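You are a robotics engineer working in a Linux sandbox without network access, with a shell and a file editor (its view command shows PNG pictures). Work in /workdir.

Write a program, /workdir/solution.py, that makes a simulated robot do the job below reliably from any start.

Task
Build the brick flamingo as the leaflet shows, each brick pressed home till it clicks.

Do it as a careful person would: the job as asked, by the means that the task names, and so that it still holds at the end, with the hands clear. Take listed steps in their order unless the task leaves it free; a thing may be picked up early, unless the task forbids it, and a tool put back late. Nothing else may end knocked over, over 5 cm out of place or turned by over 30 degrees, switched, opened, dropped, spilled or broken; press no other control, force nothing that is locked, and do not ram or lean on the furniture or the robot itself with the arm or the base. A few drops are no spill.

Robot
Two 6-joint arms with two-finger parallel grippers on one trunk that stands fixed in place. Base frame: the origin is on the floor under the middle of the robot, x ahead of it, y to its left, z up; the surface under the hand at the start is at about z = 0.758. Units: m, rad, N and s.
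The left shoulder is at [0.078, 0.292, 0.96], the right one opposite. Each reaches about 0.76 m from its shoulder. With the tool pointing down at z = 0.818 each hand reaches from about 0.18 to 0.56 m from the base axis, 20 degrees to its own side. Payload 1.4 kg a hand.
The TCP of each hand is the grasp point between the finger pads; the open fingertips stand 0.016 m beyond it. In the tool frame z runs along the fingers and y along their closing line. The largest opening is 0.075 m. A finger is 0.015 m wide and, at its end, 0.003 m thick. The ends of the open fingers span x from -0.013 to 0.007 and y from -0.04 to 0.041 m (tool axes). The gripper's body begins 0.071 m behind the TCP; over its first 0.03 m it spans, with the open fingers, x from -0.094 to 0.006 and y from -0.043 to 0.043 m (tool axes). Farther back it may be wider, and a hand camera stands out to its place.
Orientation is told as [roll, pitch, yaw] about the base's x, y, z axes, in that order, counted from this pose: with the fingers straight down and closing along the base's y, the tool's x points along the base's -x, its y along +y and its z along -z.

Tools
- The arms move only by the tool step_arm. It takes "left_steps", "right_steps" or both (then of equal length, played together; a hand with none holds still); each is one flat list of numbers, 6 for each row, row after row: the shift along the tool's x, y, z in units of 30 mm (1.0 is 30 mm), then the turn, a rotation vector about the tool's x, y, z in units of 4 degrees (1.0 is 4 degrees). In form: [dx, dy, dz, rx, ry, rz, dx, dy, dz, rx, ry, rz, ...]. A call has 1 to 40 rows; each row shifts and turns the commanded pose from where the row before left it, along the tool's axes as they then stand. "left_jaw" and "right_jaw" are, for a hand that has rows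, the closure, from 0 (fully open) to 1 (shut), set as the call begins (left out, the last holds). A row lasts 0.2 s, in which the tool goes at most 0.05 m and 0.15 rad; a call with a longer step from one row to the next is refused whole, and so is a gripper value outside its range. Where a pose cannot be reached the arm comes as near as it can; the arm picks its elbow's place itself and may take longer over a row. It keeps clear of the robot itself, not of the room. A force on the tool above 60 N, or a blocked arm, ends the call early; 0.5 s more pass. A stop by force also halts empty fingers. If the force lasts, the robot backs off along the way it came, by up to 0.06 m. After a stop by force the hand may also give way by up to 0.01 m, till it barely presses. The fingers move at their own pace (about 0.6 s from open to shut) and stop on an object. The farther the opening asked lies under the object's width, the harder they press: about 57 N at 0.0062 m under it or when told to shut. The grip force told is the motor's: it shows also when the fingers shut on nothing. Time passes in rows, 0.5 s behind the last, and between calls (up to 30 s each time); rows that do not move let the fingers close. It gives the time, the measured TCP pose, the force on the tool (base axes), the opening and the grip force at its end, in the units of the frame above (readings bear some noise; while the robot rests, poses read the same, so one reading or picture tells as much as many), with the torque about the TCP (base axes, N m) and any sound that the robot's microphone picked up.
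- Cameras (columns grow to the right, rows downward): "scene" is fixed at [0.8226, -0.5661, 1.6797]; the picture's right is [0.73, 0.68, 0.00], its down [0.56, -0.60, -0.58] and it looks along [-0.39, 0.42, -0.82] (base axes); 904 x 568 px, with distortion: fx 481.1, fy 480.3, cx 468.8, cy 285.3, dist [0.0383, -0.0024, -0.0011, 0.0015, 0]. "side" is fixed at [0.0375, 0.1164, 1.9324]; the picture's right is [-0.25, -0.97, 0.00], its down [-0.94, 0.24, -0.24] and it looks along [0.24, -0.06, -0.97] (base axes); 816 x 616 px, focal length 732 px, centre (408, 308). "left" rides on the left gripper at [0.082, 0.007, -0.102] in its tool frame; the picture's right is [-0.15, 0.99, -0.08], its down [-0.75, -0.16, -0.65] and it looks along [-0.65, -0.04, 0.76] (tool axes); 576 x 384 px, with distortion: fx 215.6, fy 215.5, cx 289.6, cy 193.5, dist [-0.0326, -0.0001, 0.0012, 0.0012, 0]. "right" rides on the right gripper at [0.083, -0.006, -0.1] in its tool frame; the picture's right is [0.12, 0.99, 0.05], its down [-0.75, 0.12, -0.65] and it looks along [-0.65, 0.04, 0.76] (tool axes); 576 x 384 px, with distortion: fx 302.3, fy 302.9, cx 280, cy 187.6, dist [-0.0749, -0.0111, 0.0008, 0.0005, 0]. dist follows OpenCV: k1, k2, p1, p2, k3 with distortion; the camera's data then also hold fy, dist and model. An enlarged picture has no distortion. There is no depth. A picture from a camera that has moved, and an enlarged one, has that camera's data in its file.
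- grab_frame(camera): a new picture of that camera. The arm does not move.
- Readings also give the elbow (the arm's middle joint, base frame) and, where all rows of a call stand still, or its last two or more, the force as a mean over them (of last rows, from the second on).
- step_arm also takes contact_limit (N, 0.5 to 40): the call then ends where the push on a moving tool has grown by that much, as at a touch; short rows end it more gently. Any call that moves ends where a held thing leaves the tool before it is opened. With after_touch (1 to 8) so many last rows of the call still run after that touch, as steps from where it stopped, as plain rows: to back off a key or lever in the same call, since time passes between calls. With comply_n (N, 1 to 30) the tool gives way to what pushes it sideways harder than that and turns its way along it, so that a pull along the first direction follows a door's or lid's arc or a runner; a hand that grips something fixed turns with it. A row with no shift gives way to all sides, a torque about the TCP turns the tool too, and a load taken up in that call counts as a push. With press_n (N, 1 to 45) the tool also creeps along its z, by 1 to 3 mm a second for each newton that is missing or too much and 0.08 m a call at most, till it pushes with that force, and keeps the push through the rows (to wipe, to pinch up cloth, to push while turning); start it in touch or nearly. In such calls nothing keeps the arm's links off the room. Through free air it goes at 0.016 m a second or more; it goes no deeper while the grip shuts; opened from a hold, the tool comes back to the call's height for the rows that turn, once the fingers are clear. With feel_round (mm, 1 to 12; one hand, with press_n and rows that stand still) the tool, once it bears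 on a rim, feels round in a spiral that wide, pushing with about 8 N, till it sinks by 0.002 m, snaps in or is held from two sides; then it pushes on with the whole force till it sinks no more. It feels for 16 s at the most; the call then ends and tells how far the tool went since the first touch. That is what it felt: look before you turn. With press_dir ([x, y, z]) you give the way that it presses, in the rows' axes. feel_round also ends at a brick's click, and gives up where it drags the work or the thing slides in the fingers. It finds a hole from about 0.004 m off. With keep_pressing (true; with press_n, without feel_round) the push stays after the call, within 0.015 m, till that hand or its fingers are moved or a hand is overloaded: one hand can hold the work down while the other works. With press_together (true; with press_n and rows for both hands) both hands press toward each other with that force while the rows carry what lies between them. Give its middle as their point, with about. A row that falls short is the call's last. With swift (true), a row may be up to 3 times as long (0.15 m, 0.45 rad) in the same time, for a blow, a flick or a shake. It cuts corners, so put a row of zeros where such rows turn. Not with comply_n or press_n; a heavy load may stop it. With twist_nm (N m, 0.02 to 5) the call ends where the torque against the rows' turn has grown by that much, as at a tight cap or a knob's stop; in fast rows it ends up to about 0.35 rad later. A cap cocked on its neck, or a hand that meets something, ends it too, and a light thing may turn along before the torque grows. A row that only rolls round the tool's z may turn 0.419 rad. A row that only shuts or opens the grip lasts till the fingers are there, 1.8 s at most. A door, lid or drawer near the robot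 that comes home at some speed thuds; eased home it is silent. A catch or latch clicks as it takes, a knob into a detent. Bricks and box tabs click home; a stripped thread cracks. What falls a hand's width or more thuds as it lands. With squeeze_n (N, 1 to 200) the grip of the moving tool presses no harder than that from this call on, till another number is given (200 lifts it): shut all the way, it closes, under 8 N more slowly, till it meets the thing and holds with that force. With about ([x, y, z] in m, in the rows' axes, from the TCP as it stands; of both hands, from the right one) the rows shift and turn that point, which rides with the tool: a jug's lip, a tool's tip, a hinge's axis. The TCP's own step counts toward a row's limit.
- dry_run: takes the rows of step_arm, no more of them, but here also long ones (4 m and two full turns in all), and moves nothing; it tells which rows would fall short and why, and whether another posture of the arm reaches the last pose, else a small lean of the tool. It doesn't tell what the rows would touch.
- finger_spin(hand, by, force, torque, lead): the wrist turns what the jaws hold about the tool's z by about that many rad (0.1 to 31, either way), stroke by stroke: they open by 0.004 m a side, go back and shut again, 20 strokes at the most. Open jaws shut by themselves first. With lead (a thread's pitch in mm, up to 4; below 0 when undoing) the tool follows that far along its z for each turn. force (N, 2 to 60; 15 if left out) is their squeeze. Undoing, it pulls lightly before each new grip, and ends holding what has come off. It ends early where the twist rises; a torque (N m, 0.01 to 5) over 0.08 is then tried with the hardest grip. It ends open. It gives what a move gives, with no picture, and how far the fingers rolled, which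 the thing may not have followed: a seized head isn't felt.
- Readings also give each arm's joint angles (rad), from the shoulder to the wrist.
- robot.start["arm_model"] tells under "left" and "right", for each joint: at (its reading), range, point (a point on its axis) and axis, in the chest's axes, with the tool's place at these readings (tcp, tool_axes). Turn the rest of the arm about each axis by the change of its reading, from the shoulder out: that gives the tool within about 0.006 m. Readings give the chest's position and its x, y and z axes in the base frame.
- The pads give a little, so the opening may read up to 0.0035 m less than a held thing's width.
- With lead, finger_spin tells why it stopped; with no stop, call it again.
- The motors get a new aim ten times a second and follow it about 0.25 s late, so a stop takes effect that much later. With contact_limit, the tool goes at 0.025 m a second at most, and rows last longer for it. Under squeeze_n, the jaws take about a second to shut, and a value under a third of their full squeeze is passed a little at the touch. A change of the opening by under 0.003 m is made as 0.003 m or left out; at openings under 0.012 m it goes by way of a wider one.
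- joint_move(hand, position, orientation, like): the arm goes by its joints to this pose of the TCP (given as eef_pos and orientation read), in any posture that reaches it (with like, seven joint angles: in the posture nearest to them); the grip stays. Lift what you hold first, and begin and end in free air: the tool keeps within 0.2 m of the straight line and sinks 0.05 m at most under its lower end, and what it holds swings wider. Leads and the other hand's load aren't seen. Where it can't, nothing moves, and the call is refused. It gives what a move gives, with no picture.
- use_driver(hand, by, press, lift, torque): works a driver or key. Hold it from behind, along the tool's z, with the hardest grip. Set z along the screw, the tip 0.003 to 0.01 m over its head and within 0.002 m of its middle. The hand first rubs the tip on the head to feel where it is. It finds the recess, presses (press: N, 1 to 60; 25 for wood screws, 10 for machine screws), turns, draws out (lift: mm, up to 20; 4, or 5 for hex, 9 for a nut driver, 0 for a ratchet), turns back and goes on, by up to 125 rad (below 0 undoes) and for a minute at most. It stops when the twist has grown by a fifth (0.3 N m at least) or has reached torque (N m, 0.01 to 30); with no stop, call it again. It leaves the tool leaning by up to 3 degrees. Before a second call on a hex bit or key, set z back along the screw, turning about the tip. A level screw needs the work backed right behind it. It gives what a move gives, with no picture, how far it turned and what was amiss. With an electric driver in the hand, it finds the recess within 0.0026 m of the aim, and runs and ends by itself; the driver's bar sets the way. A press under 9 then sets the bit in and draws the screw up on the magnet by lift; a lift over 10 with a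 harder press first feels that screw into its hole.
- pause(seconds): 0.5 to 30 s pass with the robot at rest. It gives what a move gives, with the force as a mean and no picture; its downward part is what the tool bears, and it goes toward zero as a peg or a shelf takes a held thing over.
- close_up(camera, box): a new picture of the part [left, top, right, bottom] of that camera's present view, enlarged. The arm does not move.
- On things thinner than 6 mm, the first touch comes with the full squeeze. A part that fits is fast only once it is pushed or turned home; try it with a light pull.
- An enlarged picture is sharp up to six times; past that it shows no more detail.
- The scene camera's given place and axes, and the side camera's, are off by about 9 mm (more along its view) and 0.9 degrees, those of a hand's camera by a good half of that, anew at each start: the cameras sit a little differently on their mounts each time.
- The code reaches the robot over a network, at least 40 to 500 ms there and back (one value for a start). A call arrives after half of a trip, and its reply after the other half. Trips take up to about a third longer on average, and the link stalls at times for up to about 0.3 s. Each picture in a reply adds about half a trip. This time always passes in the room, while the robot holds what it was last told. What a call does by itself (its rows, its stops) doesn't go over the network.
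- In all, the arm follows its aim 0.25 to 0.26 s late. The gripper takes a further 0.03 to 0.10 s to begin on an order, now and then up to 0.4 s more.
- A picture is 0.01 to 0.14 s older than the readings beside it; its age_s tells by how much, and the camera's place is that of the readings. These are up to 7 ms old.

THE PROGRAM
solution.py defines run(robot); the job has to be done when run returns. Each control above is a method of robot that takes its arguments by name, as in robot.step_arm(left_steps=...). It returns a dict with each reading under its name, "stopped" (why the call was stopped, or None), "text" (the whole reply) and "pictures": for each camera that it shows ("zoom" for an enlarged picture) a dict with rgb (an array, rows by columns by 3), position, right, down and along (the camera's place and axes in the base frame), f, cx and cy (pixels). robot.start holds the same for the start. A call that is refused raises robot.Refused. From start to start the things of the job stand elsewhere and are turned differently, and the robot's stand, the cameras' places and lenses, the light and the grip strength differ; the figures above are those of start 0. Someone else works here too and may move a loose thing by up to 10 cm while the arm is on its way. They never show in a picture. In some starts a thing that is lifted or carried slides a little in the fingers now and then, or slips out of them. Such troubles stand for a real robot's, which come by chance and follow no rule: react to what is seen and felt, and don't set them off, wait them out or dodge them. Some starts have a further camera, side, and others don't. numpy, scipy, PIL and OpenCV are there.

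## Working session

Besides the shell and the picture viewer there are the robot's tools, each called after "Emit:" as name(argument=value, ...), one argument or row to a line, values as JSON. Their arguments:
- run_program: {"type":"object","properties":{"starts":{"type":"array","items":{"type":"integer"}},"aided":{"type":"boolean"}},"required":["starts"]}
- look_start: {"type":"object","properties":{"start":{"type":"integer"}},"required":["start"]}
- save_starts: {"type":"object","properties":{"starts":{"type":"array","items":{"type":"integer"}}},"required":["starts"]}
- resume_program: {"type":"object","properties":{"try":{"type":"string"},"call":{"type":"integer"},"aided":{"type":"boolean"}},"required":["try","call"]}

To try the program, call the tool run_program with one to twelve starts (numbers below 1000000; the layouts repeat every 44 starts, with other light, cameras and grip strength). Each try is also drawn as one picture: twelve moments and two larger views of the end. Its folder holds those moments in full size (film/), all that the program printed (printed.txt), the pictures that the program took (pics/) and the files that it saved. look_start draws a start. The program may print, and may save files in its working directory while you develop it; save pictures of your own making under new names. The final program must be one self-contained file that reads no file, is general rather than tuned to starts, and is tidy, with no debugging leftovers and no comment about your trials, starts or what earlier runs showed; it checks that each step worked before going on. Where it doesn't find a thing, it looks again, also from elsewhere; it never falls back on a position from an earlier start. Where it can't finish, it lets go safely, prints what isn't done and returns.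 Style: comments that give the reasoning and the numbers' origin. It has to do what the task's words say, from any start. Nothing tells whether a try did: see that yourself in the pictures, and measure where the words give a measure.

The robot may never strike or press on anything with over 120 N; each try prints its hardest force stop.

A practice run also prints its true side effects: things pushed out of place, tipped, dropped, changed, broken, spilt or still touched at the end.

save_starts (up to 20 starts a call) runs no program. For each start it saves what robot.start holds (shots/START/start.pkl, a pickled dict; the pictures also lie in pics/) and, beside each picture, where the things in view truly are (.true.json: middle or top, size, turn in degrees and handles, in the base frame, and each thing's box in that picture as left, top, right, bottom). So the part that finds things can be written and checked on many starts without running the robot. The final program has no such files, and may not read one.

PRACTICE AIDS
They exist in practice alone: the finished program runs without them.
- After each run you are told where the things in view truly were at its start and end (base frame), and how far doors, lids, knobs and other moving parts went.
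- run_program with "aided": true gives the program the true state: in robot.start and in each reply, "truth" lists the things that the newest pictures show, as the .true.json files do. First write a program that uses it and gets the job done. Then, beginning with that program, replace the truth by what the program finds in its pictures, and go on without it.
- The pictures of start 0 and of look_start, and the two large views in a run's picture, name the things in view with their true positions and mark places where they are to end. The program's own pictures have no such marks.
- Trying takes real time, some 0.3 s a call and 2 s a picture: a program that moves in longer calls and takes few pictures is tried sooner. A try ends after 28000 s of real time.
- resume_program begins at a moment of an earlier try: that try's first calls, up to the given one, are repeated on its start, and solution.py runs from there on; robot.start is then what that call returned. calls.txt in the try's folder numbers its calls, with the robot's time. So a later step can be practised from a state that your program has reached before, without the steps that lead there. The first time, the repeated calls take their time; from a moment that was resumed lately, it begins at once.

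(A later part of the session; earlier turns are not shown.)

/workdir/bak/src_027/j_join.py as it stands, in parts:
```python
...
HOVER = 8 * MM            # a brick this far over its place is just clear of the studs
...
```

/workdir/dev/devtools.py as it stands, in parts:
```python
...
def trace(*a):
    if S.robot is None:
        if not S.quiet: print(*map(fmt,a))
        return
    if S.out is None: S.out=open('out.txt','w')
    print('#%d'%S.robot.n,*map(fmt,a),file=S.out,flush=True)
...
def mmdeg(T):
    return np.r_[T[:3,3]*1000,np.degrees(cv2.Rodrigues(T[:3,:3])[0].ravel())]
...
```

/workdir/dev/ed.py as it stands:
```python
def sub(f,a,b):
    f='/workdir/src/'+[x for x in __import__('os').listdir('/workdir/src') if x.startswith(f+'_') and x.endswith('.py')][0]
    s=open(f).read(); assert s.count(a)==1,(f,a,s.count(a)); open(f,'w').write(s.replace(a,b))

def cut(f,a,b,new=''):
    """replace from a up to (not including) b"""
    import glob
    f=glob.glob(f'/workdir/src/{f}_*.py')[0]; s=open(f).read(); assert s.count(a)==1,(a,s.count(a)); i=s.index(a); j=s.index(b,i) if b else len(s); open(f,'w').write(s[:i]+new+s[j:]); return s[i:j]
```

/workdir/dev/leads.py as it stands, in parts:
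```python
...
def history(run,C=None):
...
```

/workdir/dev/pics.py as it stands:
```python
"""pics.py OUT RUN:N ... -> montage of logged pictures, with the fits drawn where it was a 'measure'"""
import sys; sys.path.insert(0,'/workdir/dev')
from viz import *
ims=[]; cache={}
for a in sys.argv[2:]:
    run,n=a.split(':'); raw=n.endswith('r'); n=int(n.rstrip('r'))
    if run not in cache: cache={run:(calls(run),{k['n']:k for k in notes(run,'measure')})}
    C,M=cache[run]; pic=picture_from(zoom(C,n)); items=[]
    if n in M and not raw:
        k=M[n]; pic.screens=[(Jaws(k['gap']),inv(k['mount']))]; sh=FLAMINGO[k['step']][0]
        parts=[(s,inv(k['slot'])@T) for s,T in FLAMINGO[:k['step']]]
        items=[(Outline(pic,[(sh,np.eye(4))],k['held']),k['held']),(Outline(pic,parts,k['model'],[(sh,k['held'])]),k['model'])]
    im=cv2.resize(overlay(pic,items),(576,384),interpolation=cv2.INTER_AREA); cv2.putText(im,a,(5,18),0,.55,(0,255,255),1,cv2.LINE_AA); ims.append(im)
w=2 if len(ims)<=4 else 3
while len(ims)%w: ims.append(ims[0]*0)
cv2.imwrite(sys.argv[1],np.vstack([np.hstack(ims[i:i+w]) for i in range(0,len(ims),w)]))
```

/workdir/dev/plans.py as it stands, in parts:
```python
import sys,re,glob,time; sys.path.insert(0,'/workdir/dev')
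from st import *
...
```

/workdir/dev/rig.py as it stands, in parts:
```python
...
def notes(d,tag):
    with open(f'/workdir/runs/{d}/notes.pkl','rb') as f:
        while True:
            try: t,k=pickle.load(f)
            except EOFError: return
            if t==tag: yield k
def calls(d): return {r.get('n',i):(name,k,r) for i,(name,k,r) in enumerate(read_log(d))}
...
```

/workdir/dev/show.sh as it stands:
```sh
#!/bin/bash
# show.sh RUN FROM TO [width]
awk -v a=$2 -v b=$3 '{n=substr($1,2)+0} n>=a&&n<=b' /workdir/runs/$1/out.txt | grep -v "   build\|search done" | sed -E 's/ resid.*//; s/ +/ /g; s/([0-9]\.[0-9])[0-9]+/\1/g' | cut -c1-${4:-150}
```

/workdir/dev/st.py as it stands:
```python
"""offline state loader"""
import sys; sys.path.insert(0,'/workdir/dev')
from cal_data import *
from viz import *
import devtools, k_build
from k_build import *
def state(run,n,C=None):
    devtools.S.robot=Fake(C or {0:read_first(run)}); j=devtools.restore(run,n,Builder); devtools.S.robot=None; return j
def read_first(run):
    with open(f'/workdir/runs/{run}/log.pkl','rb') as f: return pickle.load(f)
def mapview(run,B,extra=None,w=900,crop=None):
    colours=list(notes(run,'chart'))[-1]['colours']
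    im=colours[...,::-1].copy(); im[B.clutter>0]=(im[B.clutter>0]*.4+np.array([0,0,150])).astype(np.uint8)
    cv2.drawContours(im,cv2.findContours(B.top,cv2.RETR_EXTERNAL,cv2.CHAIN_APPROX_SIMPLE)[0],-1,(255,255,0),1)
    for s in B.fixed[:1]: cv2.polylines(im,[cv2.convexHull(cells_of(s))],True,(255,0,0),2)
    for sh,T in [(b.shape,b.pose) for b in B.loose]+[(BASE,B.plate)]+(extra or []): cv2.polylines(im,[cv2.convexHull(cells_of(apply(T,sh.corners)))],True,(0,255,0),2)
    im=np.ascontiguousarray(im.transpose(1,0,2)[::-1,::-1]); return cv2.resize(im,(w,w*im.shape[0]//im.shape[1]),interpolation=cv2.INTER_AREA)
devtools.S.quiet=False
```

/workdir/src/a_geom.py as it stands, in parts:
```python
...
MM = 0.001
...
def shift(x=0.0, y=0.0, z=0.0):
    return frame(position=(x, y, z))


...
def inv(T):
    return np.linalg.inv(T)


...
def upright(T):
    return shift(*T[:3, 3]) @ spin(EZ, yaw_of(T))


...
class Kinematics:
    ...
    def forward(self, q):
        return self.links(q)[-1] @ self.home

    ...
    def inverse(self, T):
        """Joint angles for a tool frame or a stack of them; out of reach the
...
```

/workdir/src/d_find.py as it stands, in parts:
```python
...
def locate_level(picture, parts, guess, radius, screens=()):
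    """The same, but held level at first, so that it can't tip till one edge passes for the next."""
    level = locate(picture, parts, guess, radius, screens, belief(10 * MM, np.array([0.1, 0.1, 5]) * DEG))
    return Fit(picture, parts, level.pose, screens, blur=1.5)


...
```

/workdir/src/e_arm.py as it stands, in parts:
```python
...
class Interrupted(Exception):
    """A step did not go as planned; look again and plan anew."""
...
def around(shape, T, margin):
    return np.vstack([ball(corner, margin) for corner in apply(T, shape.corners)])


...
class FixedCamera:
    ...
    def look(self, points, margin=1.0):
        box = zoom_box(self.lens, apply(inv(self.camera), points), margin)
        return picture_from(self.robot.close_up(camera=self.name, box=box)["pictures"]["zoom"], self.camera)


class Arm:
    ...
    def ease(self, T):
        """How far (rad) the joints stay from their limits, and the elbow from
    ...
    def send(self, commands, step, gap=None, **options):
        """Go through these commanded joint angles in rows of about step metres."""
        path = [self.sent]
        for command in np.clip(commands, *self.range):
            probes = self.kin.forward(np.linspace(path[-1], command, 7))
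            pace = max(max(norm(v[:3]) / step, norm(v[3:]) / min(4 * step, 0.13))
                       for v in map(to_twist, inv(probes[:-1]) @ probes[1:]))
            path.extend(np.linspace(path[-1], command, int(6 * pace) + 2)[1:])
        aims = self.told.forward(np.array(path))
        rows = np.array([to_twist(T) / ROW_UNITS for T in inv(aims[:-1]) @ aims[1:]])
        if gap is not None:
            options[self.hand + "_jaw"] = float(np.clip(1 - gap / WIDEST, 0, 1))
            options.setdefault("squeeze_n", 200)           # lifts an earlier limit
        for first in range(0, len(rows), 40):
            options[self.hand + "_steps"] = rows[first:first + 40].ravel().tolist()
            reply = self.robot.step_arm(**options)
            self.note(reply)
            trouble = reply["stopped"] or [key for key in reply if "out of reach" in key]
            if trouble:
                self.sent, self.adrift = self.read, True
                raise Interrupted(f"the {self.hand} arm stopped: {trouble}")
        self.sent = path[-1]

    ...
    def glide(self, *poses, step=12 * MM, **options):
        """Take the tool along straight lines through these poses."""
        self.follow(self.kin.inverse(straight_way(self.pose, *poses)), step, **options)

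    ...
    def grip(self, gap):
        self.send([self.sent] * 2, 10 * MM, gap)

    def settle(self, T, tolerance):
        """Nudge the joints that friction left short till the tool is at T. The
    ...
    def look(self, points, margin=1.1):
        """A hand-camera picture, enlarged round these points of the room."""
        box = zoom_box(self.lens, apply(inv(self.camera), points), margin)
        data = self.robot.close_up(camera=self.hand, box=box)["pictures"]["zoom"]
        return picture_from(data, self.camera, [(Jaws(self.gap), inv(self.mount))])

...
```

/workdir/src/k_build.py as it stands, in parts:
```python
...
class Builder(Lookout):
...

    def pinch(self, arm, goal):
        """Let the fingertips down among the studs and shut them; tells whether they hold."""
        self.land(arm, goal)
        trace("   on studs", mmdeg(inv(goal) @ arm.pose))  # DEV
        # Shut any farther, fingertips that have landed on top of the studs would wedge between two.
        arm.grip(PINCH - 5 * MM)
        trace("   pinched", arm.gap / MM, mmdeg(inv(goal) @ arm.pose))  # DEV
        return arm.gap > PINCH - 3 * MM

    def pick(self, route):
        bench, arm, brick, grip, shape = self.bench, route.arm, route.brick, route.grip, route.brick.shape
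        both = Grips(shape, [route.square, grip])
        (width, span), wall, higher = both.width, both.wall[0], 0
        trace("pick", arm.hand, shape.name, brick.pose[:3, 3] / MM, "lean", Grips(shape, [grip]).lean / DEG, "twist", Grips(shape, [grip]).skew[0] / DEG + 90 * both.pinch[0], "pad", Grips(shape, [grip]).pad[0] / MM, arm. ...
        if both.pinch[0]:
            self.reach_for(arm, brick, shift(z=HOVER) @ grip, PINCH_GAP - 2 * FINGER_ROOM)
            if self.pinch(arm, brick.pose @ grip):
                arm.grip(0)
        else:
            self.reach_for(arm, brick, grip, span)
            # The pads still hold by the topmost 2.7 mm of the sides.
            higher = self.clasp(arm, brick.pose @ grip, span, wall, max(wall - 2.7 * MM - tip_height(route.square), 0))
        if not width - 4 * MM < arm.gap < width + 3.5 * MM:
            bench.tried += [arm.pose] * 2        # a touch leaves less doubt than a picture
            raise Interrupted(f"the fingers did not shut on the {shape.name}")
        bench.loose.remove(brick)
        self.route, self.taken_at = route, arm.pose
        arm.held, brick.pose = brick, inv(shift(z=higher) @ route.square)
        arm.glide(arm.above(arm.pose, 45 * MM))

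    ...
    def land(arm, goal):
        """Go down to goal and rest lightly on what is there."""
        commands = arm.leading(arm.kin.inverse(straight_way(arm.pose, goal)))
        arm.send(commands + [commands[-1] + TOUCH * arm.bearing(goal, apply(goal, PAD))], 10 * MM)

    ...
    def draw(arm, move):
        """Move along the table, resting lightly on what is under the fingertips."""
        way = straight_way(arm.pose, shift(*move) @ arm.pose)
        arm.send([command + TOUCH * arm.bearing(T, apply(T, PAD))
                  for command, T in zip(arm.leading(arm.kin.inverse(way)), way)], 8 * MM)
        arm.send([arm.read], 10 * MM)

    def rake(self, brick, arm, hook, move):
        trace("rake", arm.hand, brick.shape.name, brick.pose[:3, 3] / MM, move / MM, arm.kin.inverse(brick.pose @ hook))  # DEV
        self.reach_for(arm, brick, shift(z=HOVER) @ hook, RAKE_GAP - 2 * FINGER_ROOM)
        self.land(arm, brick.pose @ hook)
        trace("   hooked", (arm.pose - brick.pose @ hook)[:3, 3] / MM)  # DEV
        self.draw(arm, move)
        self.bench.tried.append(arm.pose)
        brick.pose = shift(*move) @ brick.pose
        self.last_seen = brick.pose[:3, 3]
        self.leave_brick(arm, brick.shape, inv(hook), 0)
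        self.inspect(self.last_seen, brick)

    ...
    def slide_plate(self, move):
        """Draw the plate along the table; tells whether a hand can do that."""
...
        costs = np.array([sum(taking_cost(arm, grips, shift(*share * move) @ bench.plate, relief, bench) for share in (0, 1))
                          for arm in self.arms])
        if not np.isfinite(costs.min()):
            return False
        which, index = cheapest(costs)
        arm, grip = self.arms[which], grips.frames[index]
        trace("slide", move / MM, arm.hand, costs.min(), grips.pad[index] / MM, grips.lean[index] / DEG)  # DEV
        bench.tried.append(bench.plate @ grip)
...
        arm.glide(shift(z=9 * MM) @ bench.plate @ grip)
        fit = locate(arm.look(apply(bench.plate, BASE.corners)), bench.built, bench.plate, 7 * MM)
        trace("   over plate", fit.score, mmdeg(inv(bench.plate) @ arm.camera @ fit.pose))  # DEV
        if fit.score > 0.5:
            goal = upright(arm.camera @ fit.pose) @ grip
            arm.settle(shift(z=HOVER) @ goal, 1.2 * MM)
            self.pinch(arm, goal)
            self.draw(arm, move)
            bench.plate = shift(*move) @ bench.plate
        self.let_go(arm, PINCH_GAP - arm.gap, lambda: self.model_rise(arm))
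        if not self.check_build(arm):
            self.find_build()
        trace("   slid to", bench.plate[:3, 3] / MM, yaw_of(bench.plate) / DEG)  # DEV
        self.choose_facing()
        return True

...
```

View /tmp/m.png

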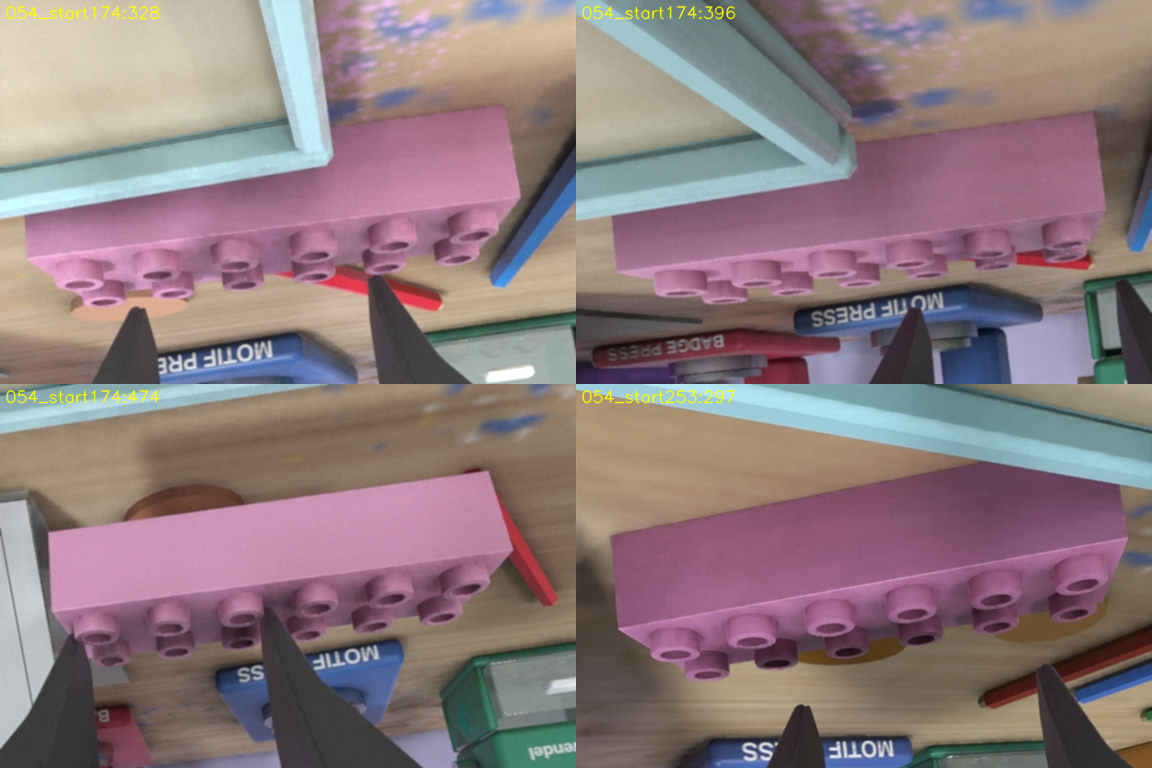

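```bash
cd /workdir && cp -r src bak/src_054 && cat > /tmp/e.py <<'E'
import sys; sys.path.insert(0,'/workdir/dev')
from ed import *
cut('k','    def pinch(self, arm, goal):','    def pick(self, route):','''    def pinch(self, arm, parts, place, grip):
        """Let the fingertips down among the studs of what lies at place, and shut them. With
        about a millimetre to spare, this may take several goes. Tells whether they hold."""
        for _ in range(5):
            arm.glide(shift(z=HOVER) @ place @ grip)
            arm.grip(PINCH_GAP)
            fit = locate_level(arm.look(around(parts[0][0], place, 7 * MM), 1.0), parts, place, 7 * MM)
            trace("   over studs", fit.score, mmdeg(inv(place) @ arm.camera @ fit.pose))  # DEV
            if fit.score < 0.5:
                break
            place = upright(arm.camera @ fit.pose)
            arm.settle(shift(z=HOVER) @ place @ grip, 1.2 * MM)
            self.land(arm, place @ grip)
            trace("   on studs", mmdeg(inv(place @ grip) @ arm.pose))  # DEV
            # Shut any farther, fingertips that have landed on top of the studs would wedge between two.
            arm.grip(PINCH - 5 * MM)
            trace("   pinched", arm.gap / MM, mmdeg(inv(place @ grip) @ arm.pose))  # DEV
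            if arm.gap > PINCH - 3 * MM:
                return True
        return False

''')
sub('k','''            if self.pinch(arm, brick.pose @ grip):
                arm.grip(0)
''','''            if not self.pinch(arm, [(shape, np.eye(4))], brick.pose, grip):
                raise Interrupted(f"the fingertips did not get between the studs of the {shape.name}")
            arm.grip(0)
''')
cut('k','''        arm.glide(shift(z=9 * MM) @ bench.plate @ grip)
''','''            self.draw(arm, move)
            bench.plate''','''        if self.pinch(arm, bench.built, bench.plate, grip):
''')
E
python3 /tmp/e.py; sed -n '/def slide_plate/,/def choose_facing/p' src/k_build.py | cut -c1-140; grep -n "^def upright" -A6 src/a_geom.py; dev/show.sh 054_start218 399 450 140 | grep -v "state"; dev/show.sh 054_start253 383 425 140 | grep -v state | head -32
```

```text
    def slide_plate(self, move):
        """Draw the plate along the table; tells whether a hand can do that."""
        bench, grips, relief = self.bench, GRIPS[BASE], self.bench.relief(parts=self.bench.built[1:])
        costs = np.array([sum(taking_cost(arm, grips, shift(*share * move) @ bench.plate, relief, bench) for share in (0, 1))
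                          for arm in self.arms])
        if not np.isfinite(costs.min()):
            return False
        which, index = cheapest(costs)
        arm, grip = self.arms[which], grips.frames[index]
        trace("slide", move / MM, arm.hand, costs.min(), grips.pad[index] / MM, grips.lean[index] / DEG)  # DEV
        bench.tried.append(bench.plate @ grip)
        self.travel(arm, arm.above(bench.plate @ grip, LIFT), PINCH_GAP)
        if self.pinch(arm, bench.built, bench.plate, grip):
            self.draw(arm, move)
            bench.plate = shift(*move) @ bench.plate
        self.let_go(arm, PINCH_GAP - arm.gap, lambda: self.model_rise(arm))
        if not self.check_build(arm):
            self.find_build()
        trace("   slid to", bench.plate[:3, 3] / MM, yaw_of(bench.plate) / DEG)  # DEV
        self.choose_facing()
        return True

    def choose_facing(self):
97:def upright(T):
98-    return shift(*T[:3, 3]) @ spin(EZ, yaw_of(T))
99-
100-
101-def wrap(angle, period=2 * np.pi):
102-    return (angle + period / 2) % period - period / 2
103-
#399 left [-1.1 -0.3 0.8 0.3 0.3 -0.0]
#399 BUILT 7
#399 plan (25.3)
#399 pick right pink 2x4 brick [750 -371 757] lean [51] twist 28 pad [-16 -0.0 23] [-0.0 1.3 -0.9 -1.2 -0.2 -0.2]
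#403 again pink 2x4 brick 0.8 True [0.2 0.6 7.7] 1.1 ((pink 2x4 brick 176)) 176
#405 down 0.7 [0.3 -0.8 -5.8] [-2.7 -0.2 7.7]
#410 settled [-1.7 0.5 -4.6]
#411 gently 40.1 [-4.8 0.1 -10]
#414 hold 0.8 [-17 4.7 5.5 -0.5 9.3 4.4] 30.7
#414 deliver [inf inf] inf
#414 put back
#420 left brick 0.7 [9.4 -1.8 6.7 0.7 -0.7 7.2]
#420 plan (inf)
#420 rake right pink 2x4 brick [735 -355 753] [-21 -21 0.0] [-0.1 1.2 -0.7 -1.3 0.4 1.8]
#422 again pink 2x4 brick 0.8 True [30 -16 5.6] 0.2 () 188
#422 hindrance -0 -0
#422 INTERRUPTED the pink 2x4 brick lies otherwise than was thought
#424 plan (32.6)
#424 rake right pink 2x4 brick [765 -370 758] [-52 -30 0.0] [-0.1 1.3 -0.7 -1.5 0.3 1.8]
#426 again pink 2x4 brick 0.7 True [0.5 -0.7 1.0] 0.4 () 206
#428 down 0.8 [-0.0 0.4 -0.6] [0.4 -1.9 4.9]
#430 settled [0.1 0.1 0.4]
#431 hooked [0.1 -1.7 1.6]
#436 left brick 0.7 [0.3 5.3 -1.1 -0.1 0.3 -1.1]
#438 again pink 2x4 brick 0.8 True [0.1 5.7 -4.5] 0.9 ((pink 2x4 brick 263)) 263
#438 plan (13.1)
#438 pick right pink 2x4 brick [714 -395 754] lean [45] twist 0 pad [-16 0.0 24] [-0.1 1.2 -0.6 -1.3 -0.2 -0.2]
#440 again pink 2x4 brick 0.8 True [2.1 -4.1 4.1] 0.4 ((pink 2x4 brick 209)) 209
#442 down 0.8 [1.0 0.2 -0.6] [-1.2 -1.5 4.1]
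#443 settled [-0.3 -1.1 0.1]
#444 gently 31 [-0.3 -1.0 1.4]
#447 hold 0.8 [0.4 -0.2 1.3 -0.7 -0.3 0.1] 30.7
#447 deliver [inf inf] 6.9
#447 put right pink 2x4 brick [378 -96 760] 30
#449 hold 0.8 [-0.0 -0.0 0.0 0.0 -0.0 0.0] 30.7
#450 landed [-4.1 -2.3 -2.2 -0.0 0.3 -0.2]
#383 left [0.1 -0.0 0.9 0.1 0.2 0.0]
#383 BUILT 6
#383 plan (7.3)
#383 pick left white slope [640 369 762] lean [20] twist 0 pad [-3.0 0.0 20] [-0.0 1.2 -0.9 -0.4 0.3 -1.9]
#385 again white slope 0.7 True [6.9 -3.7 4.5] 0.4 ((white slope 104)) 104
#387 down 0.8 [1.2 -0.5 0.7] [-2.1 -0.5 3.0]
#390 settled [-8.9 0.2 -12]
#390 INTERRUPTED the fingers did not shut on the white slope
#392 plan (17)
#392 rake left white slope [648 365 768] [-78 -45 0.0] [0.1 1.1 -0.7 -0.6 0.1 1.8]
#392 tight path 34
#394 again white slope 0.8 True [-17 6.7 -3.1] 0.2 () 138
#394 hindrance -0 -0
#394 INTERRUPTED the white slope lies otherwise than was thought
#396 plan (15.9)
#396 rake left white slope [631 372 764] [-52 -30 0.0] [0.3 1.1 -0.7 -0.8 -0.4 0.7]
#398 again white slope 0.6 True [-5.5 1.6 -4.1] 0.0 ((white slope 126)) 126
#400 down 0.8 [0.8 0.5 1.3] [-1.2 -0.0 4.1]
#406 settled [-0.0 -0.2 0.0]
#407 hooked [-0.1 -1.2 -1.1]
#412 left brick 0.8 [-0.5 -1.4 0.7 -0.8 -1.0 1.1]
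#414 again white slope 0.8 True [6.5 7.4 -0.9] 2.8 ((white slope 115)) 116
#414 plan (2.7)
#414 pick left white slope [581 351 761] lean [10] twist 0 pad [-3.0 0.0 14] [0.0 1.1 -0.8 -0.2 -0.1 -2.0]
#416 again white slope 0.7 True [2.6 -1.5 3.5] 0.1 () 107
#418 down 0.8 [-3.3 -0.8 -2.4] [1.2 0.9 5.3]
#423 settled [-0.2 -0.3 0.9]
#424 gently 31.3 [-4.1 -0.0 -1.9]
```

```bash
cd /workdir && python3 dev/leads.py 054_start253:390 054_start297:372 052_start42:416 054_start218:411 2>&1 | grep -v HEARD | cut -c1-175; grep -h "calib\|offsets" runs/054_start253/out.txt | head -5 | cut -c1-200; sed -n '/^class Kinematics/,/^def \|^# ---/p' src/a_geom.py
```

```text
054_start253:390
386 6 push    3.7    0.5  140.2 -126.8   16.5    2.2 | moved   -1.0   85.1  -18.1  -61.8    9.2    3.0 | lead    4.7  -84.7  158.3  -65.0    7.3   -0.8
388 3 push    5.8  -51.1  156.1  -46.3    7.3   -4.6 | moved   -1.3    9.7   33.1   -8.7    7.3   -3.1 | lead    7.1  -60.8  123.0  -37.7   -0.0   -1.6
389 3 push    9.5  -31.9  129.2   -5.1  -11.2    4.7 | moved    1.0    8.4  -12.9   11.2    0.0   -0.7 | lead    8.5  -40.3  142.2  -16.3  -11.2    5.4
390 2 push    9.9  -19.0  146.6    6.0  -18.4    8.9 | moved   -2.0   31.6  -63.1   32.4    5.7    4.9 | lead   11.9  -50.6  209.7  -26.4  -24.1    4.0
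054_start297:372
367 7 push  -16.6   25.1  101.7 -128.9   10.4   15.9 | moved   -7.3   86.4  -21.3  -80.2    1.1    5.6 | lead   -9.3  -61.4  123.0  -48.7    9.3   10.2
369 3 push  -22.6  -22.1  113.7  -15.4   12.7   21.1 | moved  -13.8   36.8  -20.8   22.1   15.3    9.7 | lead   -8.8  -58.9  134.5  -37.5   -2.7   11.4
370 2 push   -5.5  -47.3  136.0  -16.3  -16.3   11.4 | moved    0.7    4.5   -7.0    5.6   -0.1    0.4 | lead   -6.2  -51.9  143.0  -21.9  -16.2   11.0
371 1 push   -6.2  -44.5  143.7   -5.8  -28.1   11.0 | moved   -1.1    5.2   -7.9    5.8    1.1    3.9 | lead   -5.1  -49.7  151.5  -11.6  -29.2    7.2
372 1 push   -1.4  -47.0  151.2   -0.6  -42.1   -1.0 | moved    3.7   -9.9   19.0   -9.0   -4.3   -3.3 | lead   -5.1  -37.1  132.3    8.3  -37.8    2.3
052_start42:416
412 5 push   -4.6  173.2 -177.1  141.2   15.8    7.3 | moved    3.2   67.6  -98.3   52.5   29.2   -2.9 | lead   -7.8  105.7  -78.8   88.7  -13.4   10.2
413 1 push  -11.2  105.8  -78.8   97.1  -41.4    3.2 | moved   -4.5   -9.9   21.5  -15.6   -3.7   -5.5 | lead   -6.6  115.7 -100.3  112.7  -37.7    8.8
414 2 push   -2.9  125.3 -100.3  137.0  -62.2   15.2 | moved    4.8    5.0  -11.4    8.1   -6.9    0.7 | lead   -7.7  120.3  -88.9  128.8  -55.3   14.5
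415 1 push  -11.4  124.8  -88.9  144.9  -72.9   14.5 | moved   -5.7   -1.5    8.3    2.8  -12.5    0.0 | lead   -5.7  126.4  -97.2  142.2  -60.4   14.4
416 8 push   -9.7   64.6  -35.2   38.8    4.4   11.9 | moved   -1.9   12.1  -20.8   -0.6   31.3    0.8 | lead   -7.7   52.5  -14.4   39.3  -26.9   11.2
054_start218:411
406 1 push    0.6   53.8  -38.1  -14.6   10.1    1.3 | moved   -0.3   36.3  -20.7  -13.4    8.0    2.2 | lead    0.8   17.4  -17.4   -1.1    2.2   -0.9
407 2 push   -2.8    1.6  -21.1    4.6   -3.0   -0.9 | moved   -2.4    3.9   -4.7    0.5   -2.9   -2.3 | lead   -0.4   -2.3  -16.3    4.1   -0.1    1.3
408 1 push    3.5  -18.2   -9.8    5.7    5.8    7.4 | moved    2.7   -8.4   17.9   -6.8    1.9    4.7 | lead    0.8   -9.8  -27.7   12.4    3.9    2.7
409 1 push   -3.2  -12.7  -44.5   20.8    3.8   -4.0 | moved   -3.2   -3.7  -43.1   26.1    1.0   -1.4 | lead    0.0   -9.0   -1.4   -5.3    2.8   -2.5
410 2 push    4.4   -8.6   28.9  -23.1   -2.4   -2.6 | moved    2.9   -6.0   57.1  -39.5   -3.3   -0.5 | lead    1.5   -2.6  -28.2   16.4    0.9   -2.1
411 6 push    0.8    2.9   -3.6    0.8   -0.6   -0.6 | moved   -0.1    1.6   12.3   -1.3   -3.3   -0.1 | lead    0.9    1.3  -15.9    2.1    2.7   -0.5
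#34 calibrated [0.42 1.30 1.40 0.71 0.98 1.15 1.31 0.86 0.95 1.13 1.69 1.69] [517 39 757] -70.5 ([0.40 0.02 0.20 2.45 0.76 -1.80] [0.08 -0.22 0.03 -1.04 -1.73 2.49])
class Kinematics:
    """One arm: swing, shoulder, elbow, wrist pitch, wrist side, roll.

    Angles count from the posture with the upper arm upright, the forearm ahead
    and the fingers down. The lengths are those of robot.start["arm_model"].
    """

    AXES = np.array([EZ, EY, EY, EY, EX, EZ])

    def __init__(self, model, chest):
        used = [0, 1, 3, 4, 5, 6]                    # the third joint is fixed
        zero = np.array([0, 0, 1, 1, 1, 0]) * np.pi / 2
        T, points, limits = frame(position=chest), [], []
        for j, reading, own_axis in zip(used, zero, self.AXES):
            axis, point = np.array(model["axis"][j]), np.array(model["point"][j])
            points.append(apply(T, point))
            sign = np.sign(T[:3, :3] @ axis @ own_axis)
            limits.append(np.sort(sign * (np.array(model["range"][j]) - reading)))
            T = T @ shift(*point) @ turn(axis * (reading - model["at"][j])) @ shift(*-point)
        self.points, self.limits = np.array(points), np.array(limits)
        self.home = shift(*apply(T, model["tcp"])) @ FINGERS_DOWN
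        swing, shoulder, elbow, wrist, side, _ = self.points
        self.base = np.r_[swing[:2], shoulder[2]]
        self.shoulder_out = shoulder[0] - swing[0]
        self.upper, self.fore = norm(elbow - shoulder), norm(wrist - elbow)
        self.fore_angle = np.arctan2(*(wrist - elbow)[[0, 2]])
        self.wrist_drop = wrist[2] - side[2]
        self.wrist_in_tool = apply(inv(self.home), np.r_[wrist[:2], side[2]])

    def links(self, q):
        """How each link has moved from the zero posture; q may be a stack."""
        T, out = np.eye(4), []
        for angle, axis, point in zip(np.moveaxis(q, -1, 0), self.AXES, self.points):
            T = T @ shift(*point) @ spin(axis, angle) @ shift(*-point)
            out.append(T)
        return out

    def forward(self, q):
        return self.links(q)[-1] @ self.home

    def torques(self, q, point, force):
        """What the joints must give for the hand to push with a force at a point."""
        return np.array([np.cross(apply(link, on_axis) - point, link[:3, :3] @ axis) @ force
                         for link, axis, on_axis in zip(self.links(q), self.AXES, self.points)])

    def inverse(self, T):
        """Joint angles for a tool frame or a stack of them; out of reach the
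        elbow comes out straight."""
        R = T[..., :3, :3]
        w = T[..., :3, 3] + R @ self.wrist_in_tool - self.base
        swing = np.arctan2(w[..., 1], w[..., 0])
        c, s = np.cos(swing)[..., None], np.sin(swing)[..., None]
        M = R * [-1, 1, -1]
        ahead, left = c * M[..., 0, :] + s * M[..., 1, :], c * M[..., 1, :] - s * M[..., 0, :]
        pitch = np.arctan2(ahead[..., 2], M[..., 2, 2])
        side = -np.arcsin(np.clip(left[..., 2], -1, 1))
        roll = np.arctan2(left[..., 0], left[..., 1])
        r = np.hypot(w[..., 0], w[..., 1]) - self.shoulder_out + self.wrist_drop * np.sin(pitch)
        z = w[..., 2] + self.wrist_drop * np.cos(pitch)
        cosine = (r * r + z * z - self.upper ** 2 - self.fore ** 2) / (2 * self.upper * self.fore)
        bend = np.arccos(np.clip(cosine, -1, 1))
        shoulder = np.arctan2(r, z) - np.arctan2(self.fore * np.sin(bend),
                                                 self.upper + self.fore * np.cos(bend))
        elbow = bend - self.fore_angle
        return np.stack([swing, shoulder, elbow, pitch - shoulder - elbow, side, roll], -1)
```

```bash
cd /workdir && cat > /tmp/d.py <<'E'
import sys; sys.path.insert(0,'/workdir/dev')
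from leads import *
np.set_printoptions(precision=1,suppress=True,linewidth=170)
run='054_start253'; C=calls(run); H=history(run,C)
for k in notes(run,'state'):
    n=k['n']
    if n>400: break
    j=state(run,n); a=j.arms[0]; m=max([m for m in H if m<=n and H[m]['hand']=='left'],default=None)
    if m: print(n,'sent-read',(a.sent-a.read)*1e3,'recon-sent',(H[m]['s1']-a.sent)*1e3)
for n in range(384,393):
    name,k,r=C[n]
    if name=='step_arm': print(n,r['left_eef_pos'],r['left_joint angles'],r['left_wrist_force'],r['left_ft_torque'],[x for x in r if 'reach' in x or 'short' in x])
E
python3 /tmp/d.py | grep -v HEARD; python3 dev/pics.py /tmp/m.png 054_start253:385 054_start253:387 054_start297:368 054_start253:394;  dev/show.sh 054_start297 364 372 140
```

```text
104 sent-read [ -7.4 -21.3  14.3 -10.4   9.9  -7.2] recon-sent [-0.1 -1.   1.   0.1  0.   0.1]
121 sent-read [ -5.1 -12.  -17.1   9.9   8.1  12.5] recon-sent [-1.  -2.1 -0.2  2.3  0.2  1. ]
153 sent-read [ -1.1  -5.9 -32.8  23.4  -1.3  -0.2] recon-sent [-1.6 -9.2 10.9 -1.3  0.4  1.6]
179 sent-read [  0.2 -14.2 -15.8   5.6  -3.3  -1. ] recon-sent [ -2.4 -13.9  16.1  -2.2   0.1   2.4]
208 sent-read [ -5.4  -9.2 -22.7  16.6   5.8   3. ] recon-sent [ -4.5 -15.1  14.    1.    0.3   4.5]
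242 sent-read [ -1.2 -14.9 -14.9   5.7  -0.2   1.3] recon-sent [ -5.  -22.8  25.2  -2.4   0.3   5. ]
264 sent-read [  0.1 -13.9  -3.6  -3.7   2.7   0.1] recon-sent [  1.1 -27.6  18.    9.6  -0.7  -0.9]
293 sent-read [  0.3 -12.5 -14.6   7.2  -2.7  -0.3] recon-sent [ -5.9 -28.4  27.8   0.6   0.4   5.9]
306 sent-read [  1.9  -9.6 -29.5  15.4  -0.4   0.5] recon-sent [ -0.8 -51.6  76.9 -25.1   0.6   0.6]
328 sent-read [  1.4 -10.8 -14.    9.8   0.9  -0.8] recon-sent [ -3.1 -40.8  20.6  20.4   2.3   2. ]
383 sent-read [ -0.9 -17.8 -12.4   7.4  -0.3  -0.9] recon-sent [ -9.9 -36.2  31.2   4.7   0.7   9.9]
392 sent-read [  1.1   9.7 -64.3  33.6   0.6  -0.4] recon-sent [  -2.4 -105.1  176.   -70.     0.3    2.5]
396 sent-read [ 2.6 18.6 -2.7  5.1  1.2 -1.5] recon-sent [  0.5 -90.6 141.7 -51.1  -0.2  -0.5]
384 [0.6391, 0.364, 0.8405] [0.045, 1.278, 0.0, 0.459, 1.234, 1.878, -1.901] [-9.8, -0.1, 1.0] [-0.08, -0.02, 0.0] []
386 [0.6441, 0.3646, 0.8024] [0.045, 1.356, 0.0, 0.456, 1.164, 1.885, -1.901] [-7.3, 0.1, 0.4] [-0.07, -0.01, -0.03] []
388 [0.6373, 0.3652, 0.7882] [0.047, 1.372, 0.0, 0.475, 1.164, 1.892, -1.901] [-9.4, 0.3, 1.9] [-0.07, -0.07, -0.04] []
389 [0.6363, 0.3658, 0.7869] [0.045, 1.382, 0.0, 0.459, 1.176, 1.894, -1.902] [-8.7, -0.2, 4.3] [-0.04, -0.09, 0.0] []
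390 [0.6376, 0.3655, 0.7871] [0.047, 1.414, 0.0, 0.396, 1.208, 1.899, -1.897] [4.1, -2.2, 6.6] [-0.18, -0.15, -0.08] []
391 [0.6362, 0.3651, 0.7914] [0.051, 1.381, 0.0, 0.45, 1.187, 1.908, -1.897] [-4.5, 0.0, 0.1] [0.03, -0.01, 0.01] []
392 [0.6316, 0.3646, 0.7904] [0.052, 1.36, 0.0, 0.492, 1.182, 1.908, -1.897] [-2.6, 0.7, -2.0] [-0.05, -0.06, 0.01] []
#364 left [0.9 -0.5 0.3 0.2 0.2 0.1]
#364 BUILT 6
#364 -- state, built 6 t 757 cpu 48.7
#364 plan (7.1)
#364 pick left white slope [638 370 763] lean [20] twist 0 pad [-3.0 0.0 17] [-0.0 1.2 -0.9 -0.4 0.3 -1.9]
#366 again white slope 0.8 True [7.3 -5.3 3.8] 0.3 ((white slope 102)) 102
#368 down 0.8 [1.1 -3.8 0.0] [0.8 6.9 6.2]
#372 settled [-6.8 2.9 -8.9]
#372 INTERRUPTED the fingers did not shut on the white slope
```

View /tmp/m.png

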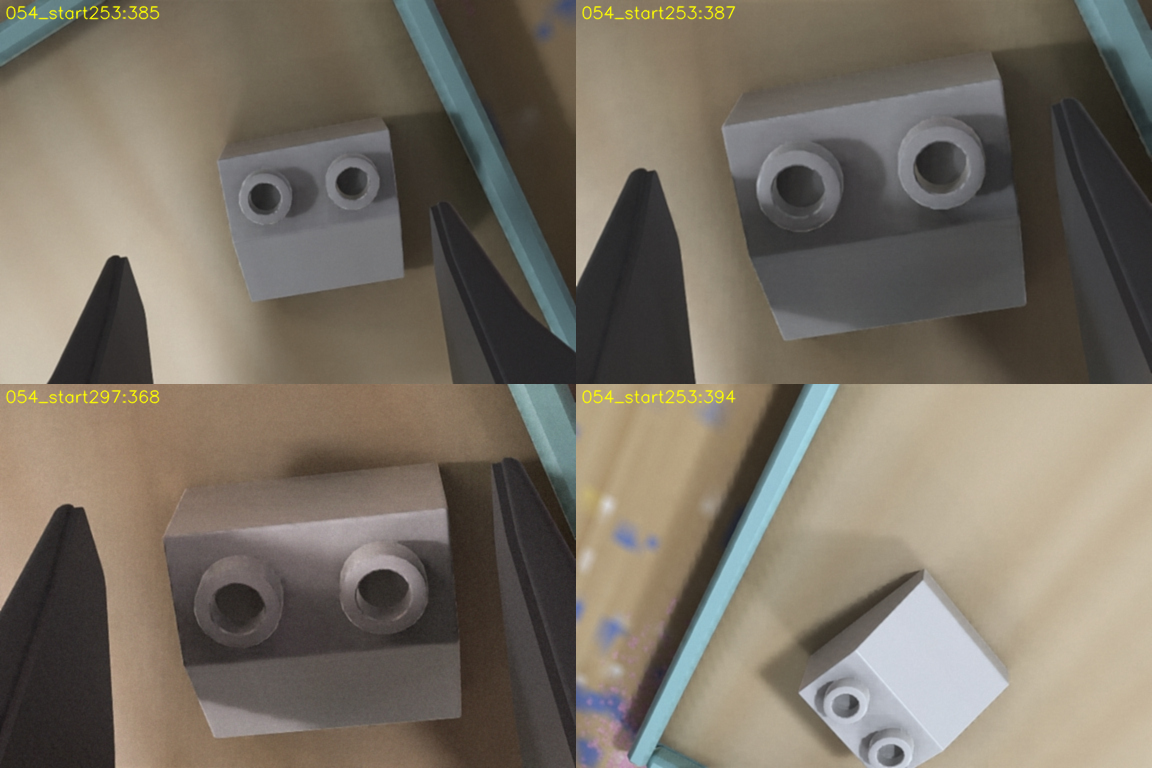

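```bash
cd /workdir && cat > /tmp/e.py <<'E'
import sys; sys.path.insert(0,'/workdir/dev')
from ed import *
sub('e','''        path = [self.sent]
        for command in np.clip(commands, *self.range):
''','''        # Shoulder and wrist make up for the bend that the elbow keeps, or the hand would sink and tilt.
        kept = np.outer(np.maximum(self.range[0, 2] - np.array(commands)[:, 2], 0), [0, -0.5, 1, -0.5, 0, 0])
        path = [self.sent]
        for command in np.clip(commands + kept, *self.range):
''')
E
python3 /tmp/e.py; cat > /tmp/f.py <<'E'
import sys; sys.path.insert(0,'/workdir/dev')
from st import *
np.set_printoptions(precision=1,suppress=True,linewidth=170)
j=state('054_start253',383); a=j.arms[0]; print(a.kin.upper,a.kin.fore,a.kin.fore_angle,a.range[0],a.offsets*1e3)
T=a.kin.forward(np.array([0,1.2,-.9,-.4,.3,-1.9]))
for dx in (0,6,9,12,15,18,21,24):
    G=shift(dx*MM)@T; c=a.kin.inverse(G)-a.offsets
    k=np.maximum(a.range[0,2]-c[2],0)*np.array([0,-.5,1,-.5,0,0])
    print(dx,'%.3f'%a.ease(G),(a.kin.forward(np.clip(c,*a.range)+a.offsets)-G)[:3,3]/MM,(a.kin.forward(np.clip(c+k,*a.range)+a.offsets)-G)[:3,3]/MM)
print(a.kin.limits*1e3)
E
python3 /tmp/f.py
```

```text
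0.2640339750865407 0.25232179850341907 1.3307335717969355 [-3.  -1.5 -1.2 -3.1 -1.5 -2. ] [  7.    0.3   3.5  42.8  13.3 -31.5]
0 0.126 [-0.  -0.1  0. ] [-0.  -0.1  0. ]
6 0.064 [-0.  -0.1  0. ] [-0.  -0.1  0. ]
9 0.019 [ 0.  -0.1  0. ] [ 0.  -0.1  0. ]
12 -0.073 [-25.6  -0.1 -34.9] [-1.7 -0.1  0.5]
15 -0.089 [-35.1  -0.  -43.8] [-4.6 -0.1  0.3]
18 -0.089 [-38.1  -0.  -44.2] [-7.6 -0.1 -0.2]
21 -0.089 [-41.1  -0.  -44.7] [-10.5  -0.1  -0.6]
24 -0.089 [-44.   -0.  -45.1] [-13.4  -0.1  -1.1]
[[-3019.4  2583.1]
 [-1535.9  2059.5]
 [-1535.9  1483.5]
 [-3106.7   -34.9]
 [-1535.9  1535.9]
 [-2059.5  2059.5]]
```

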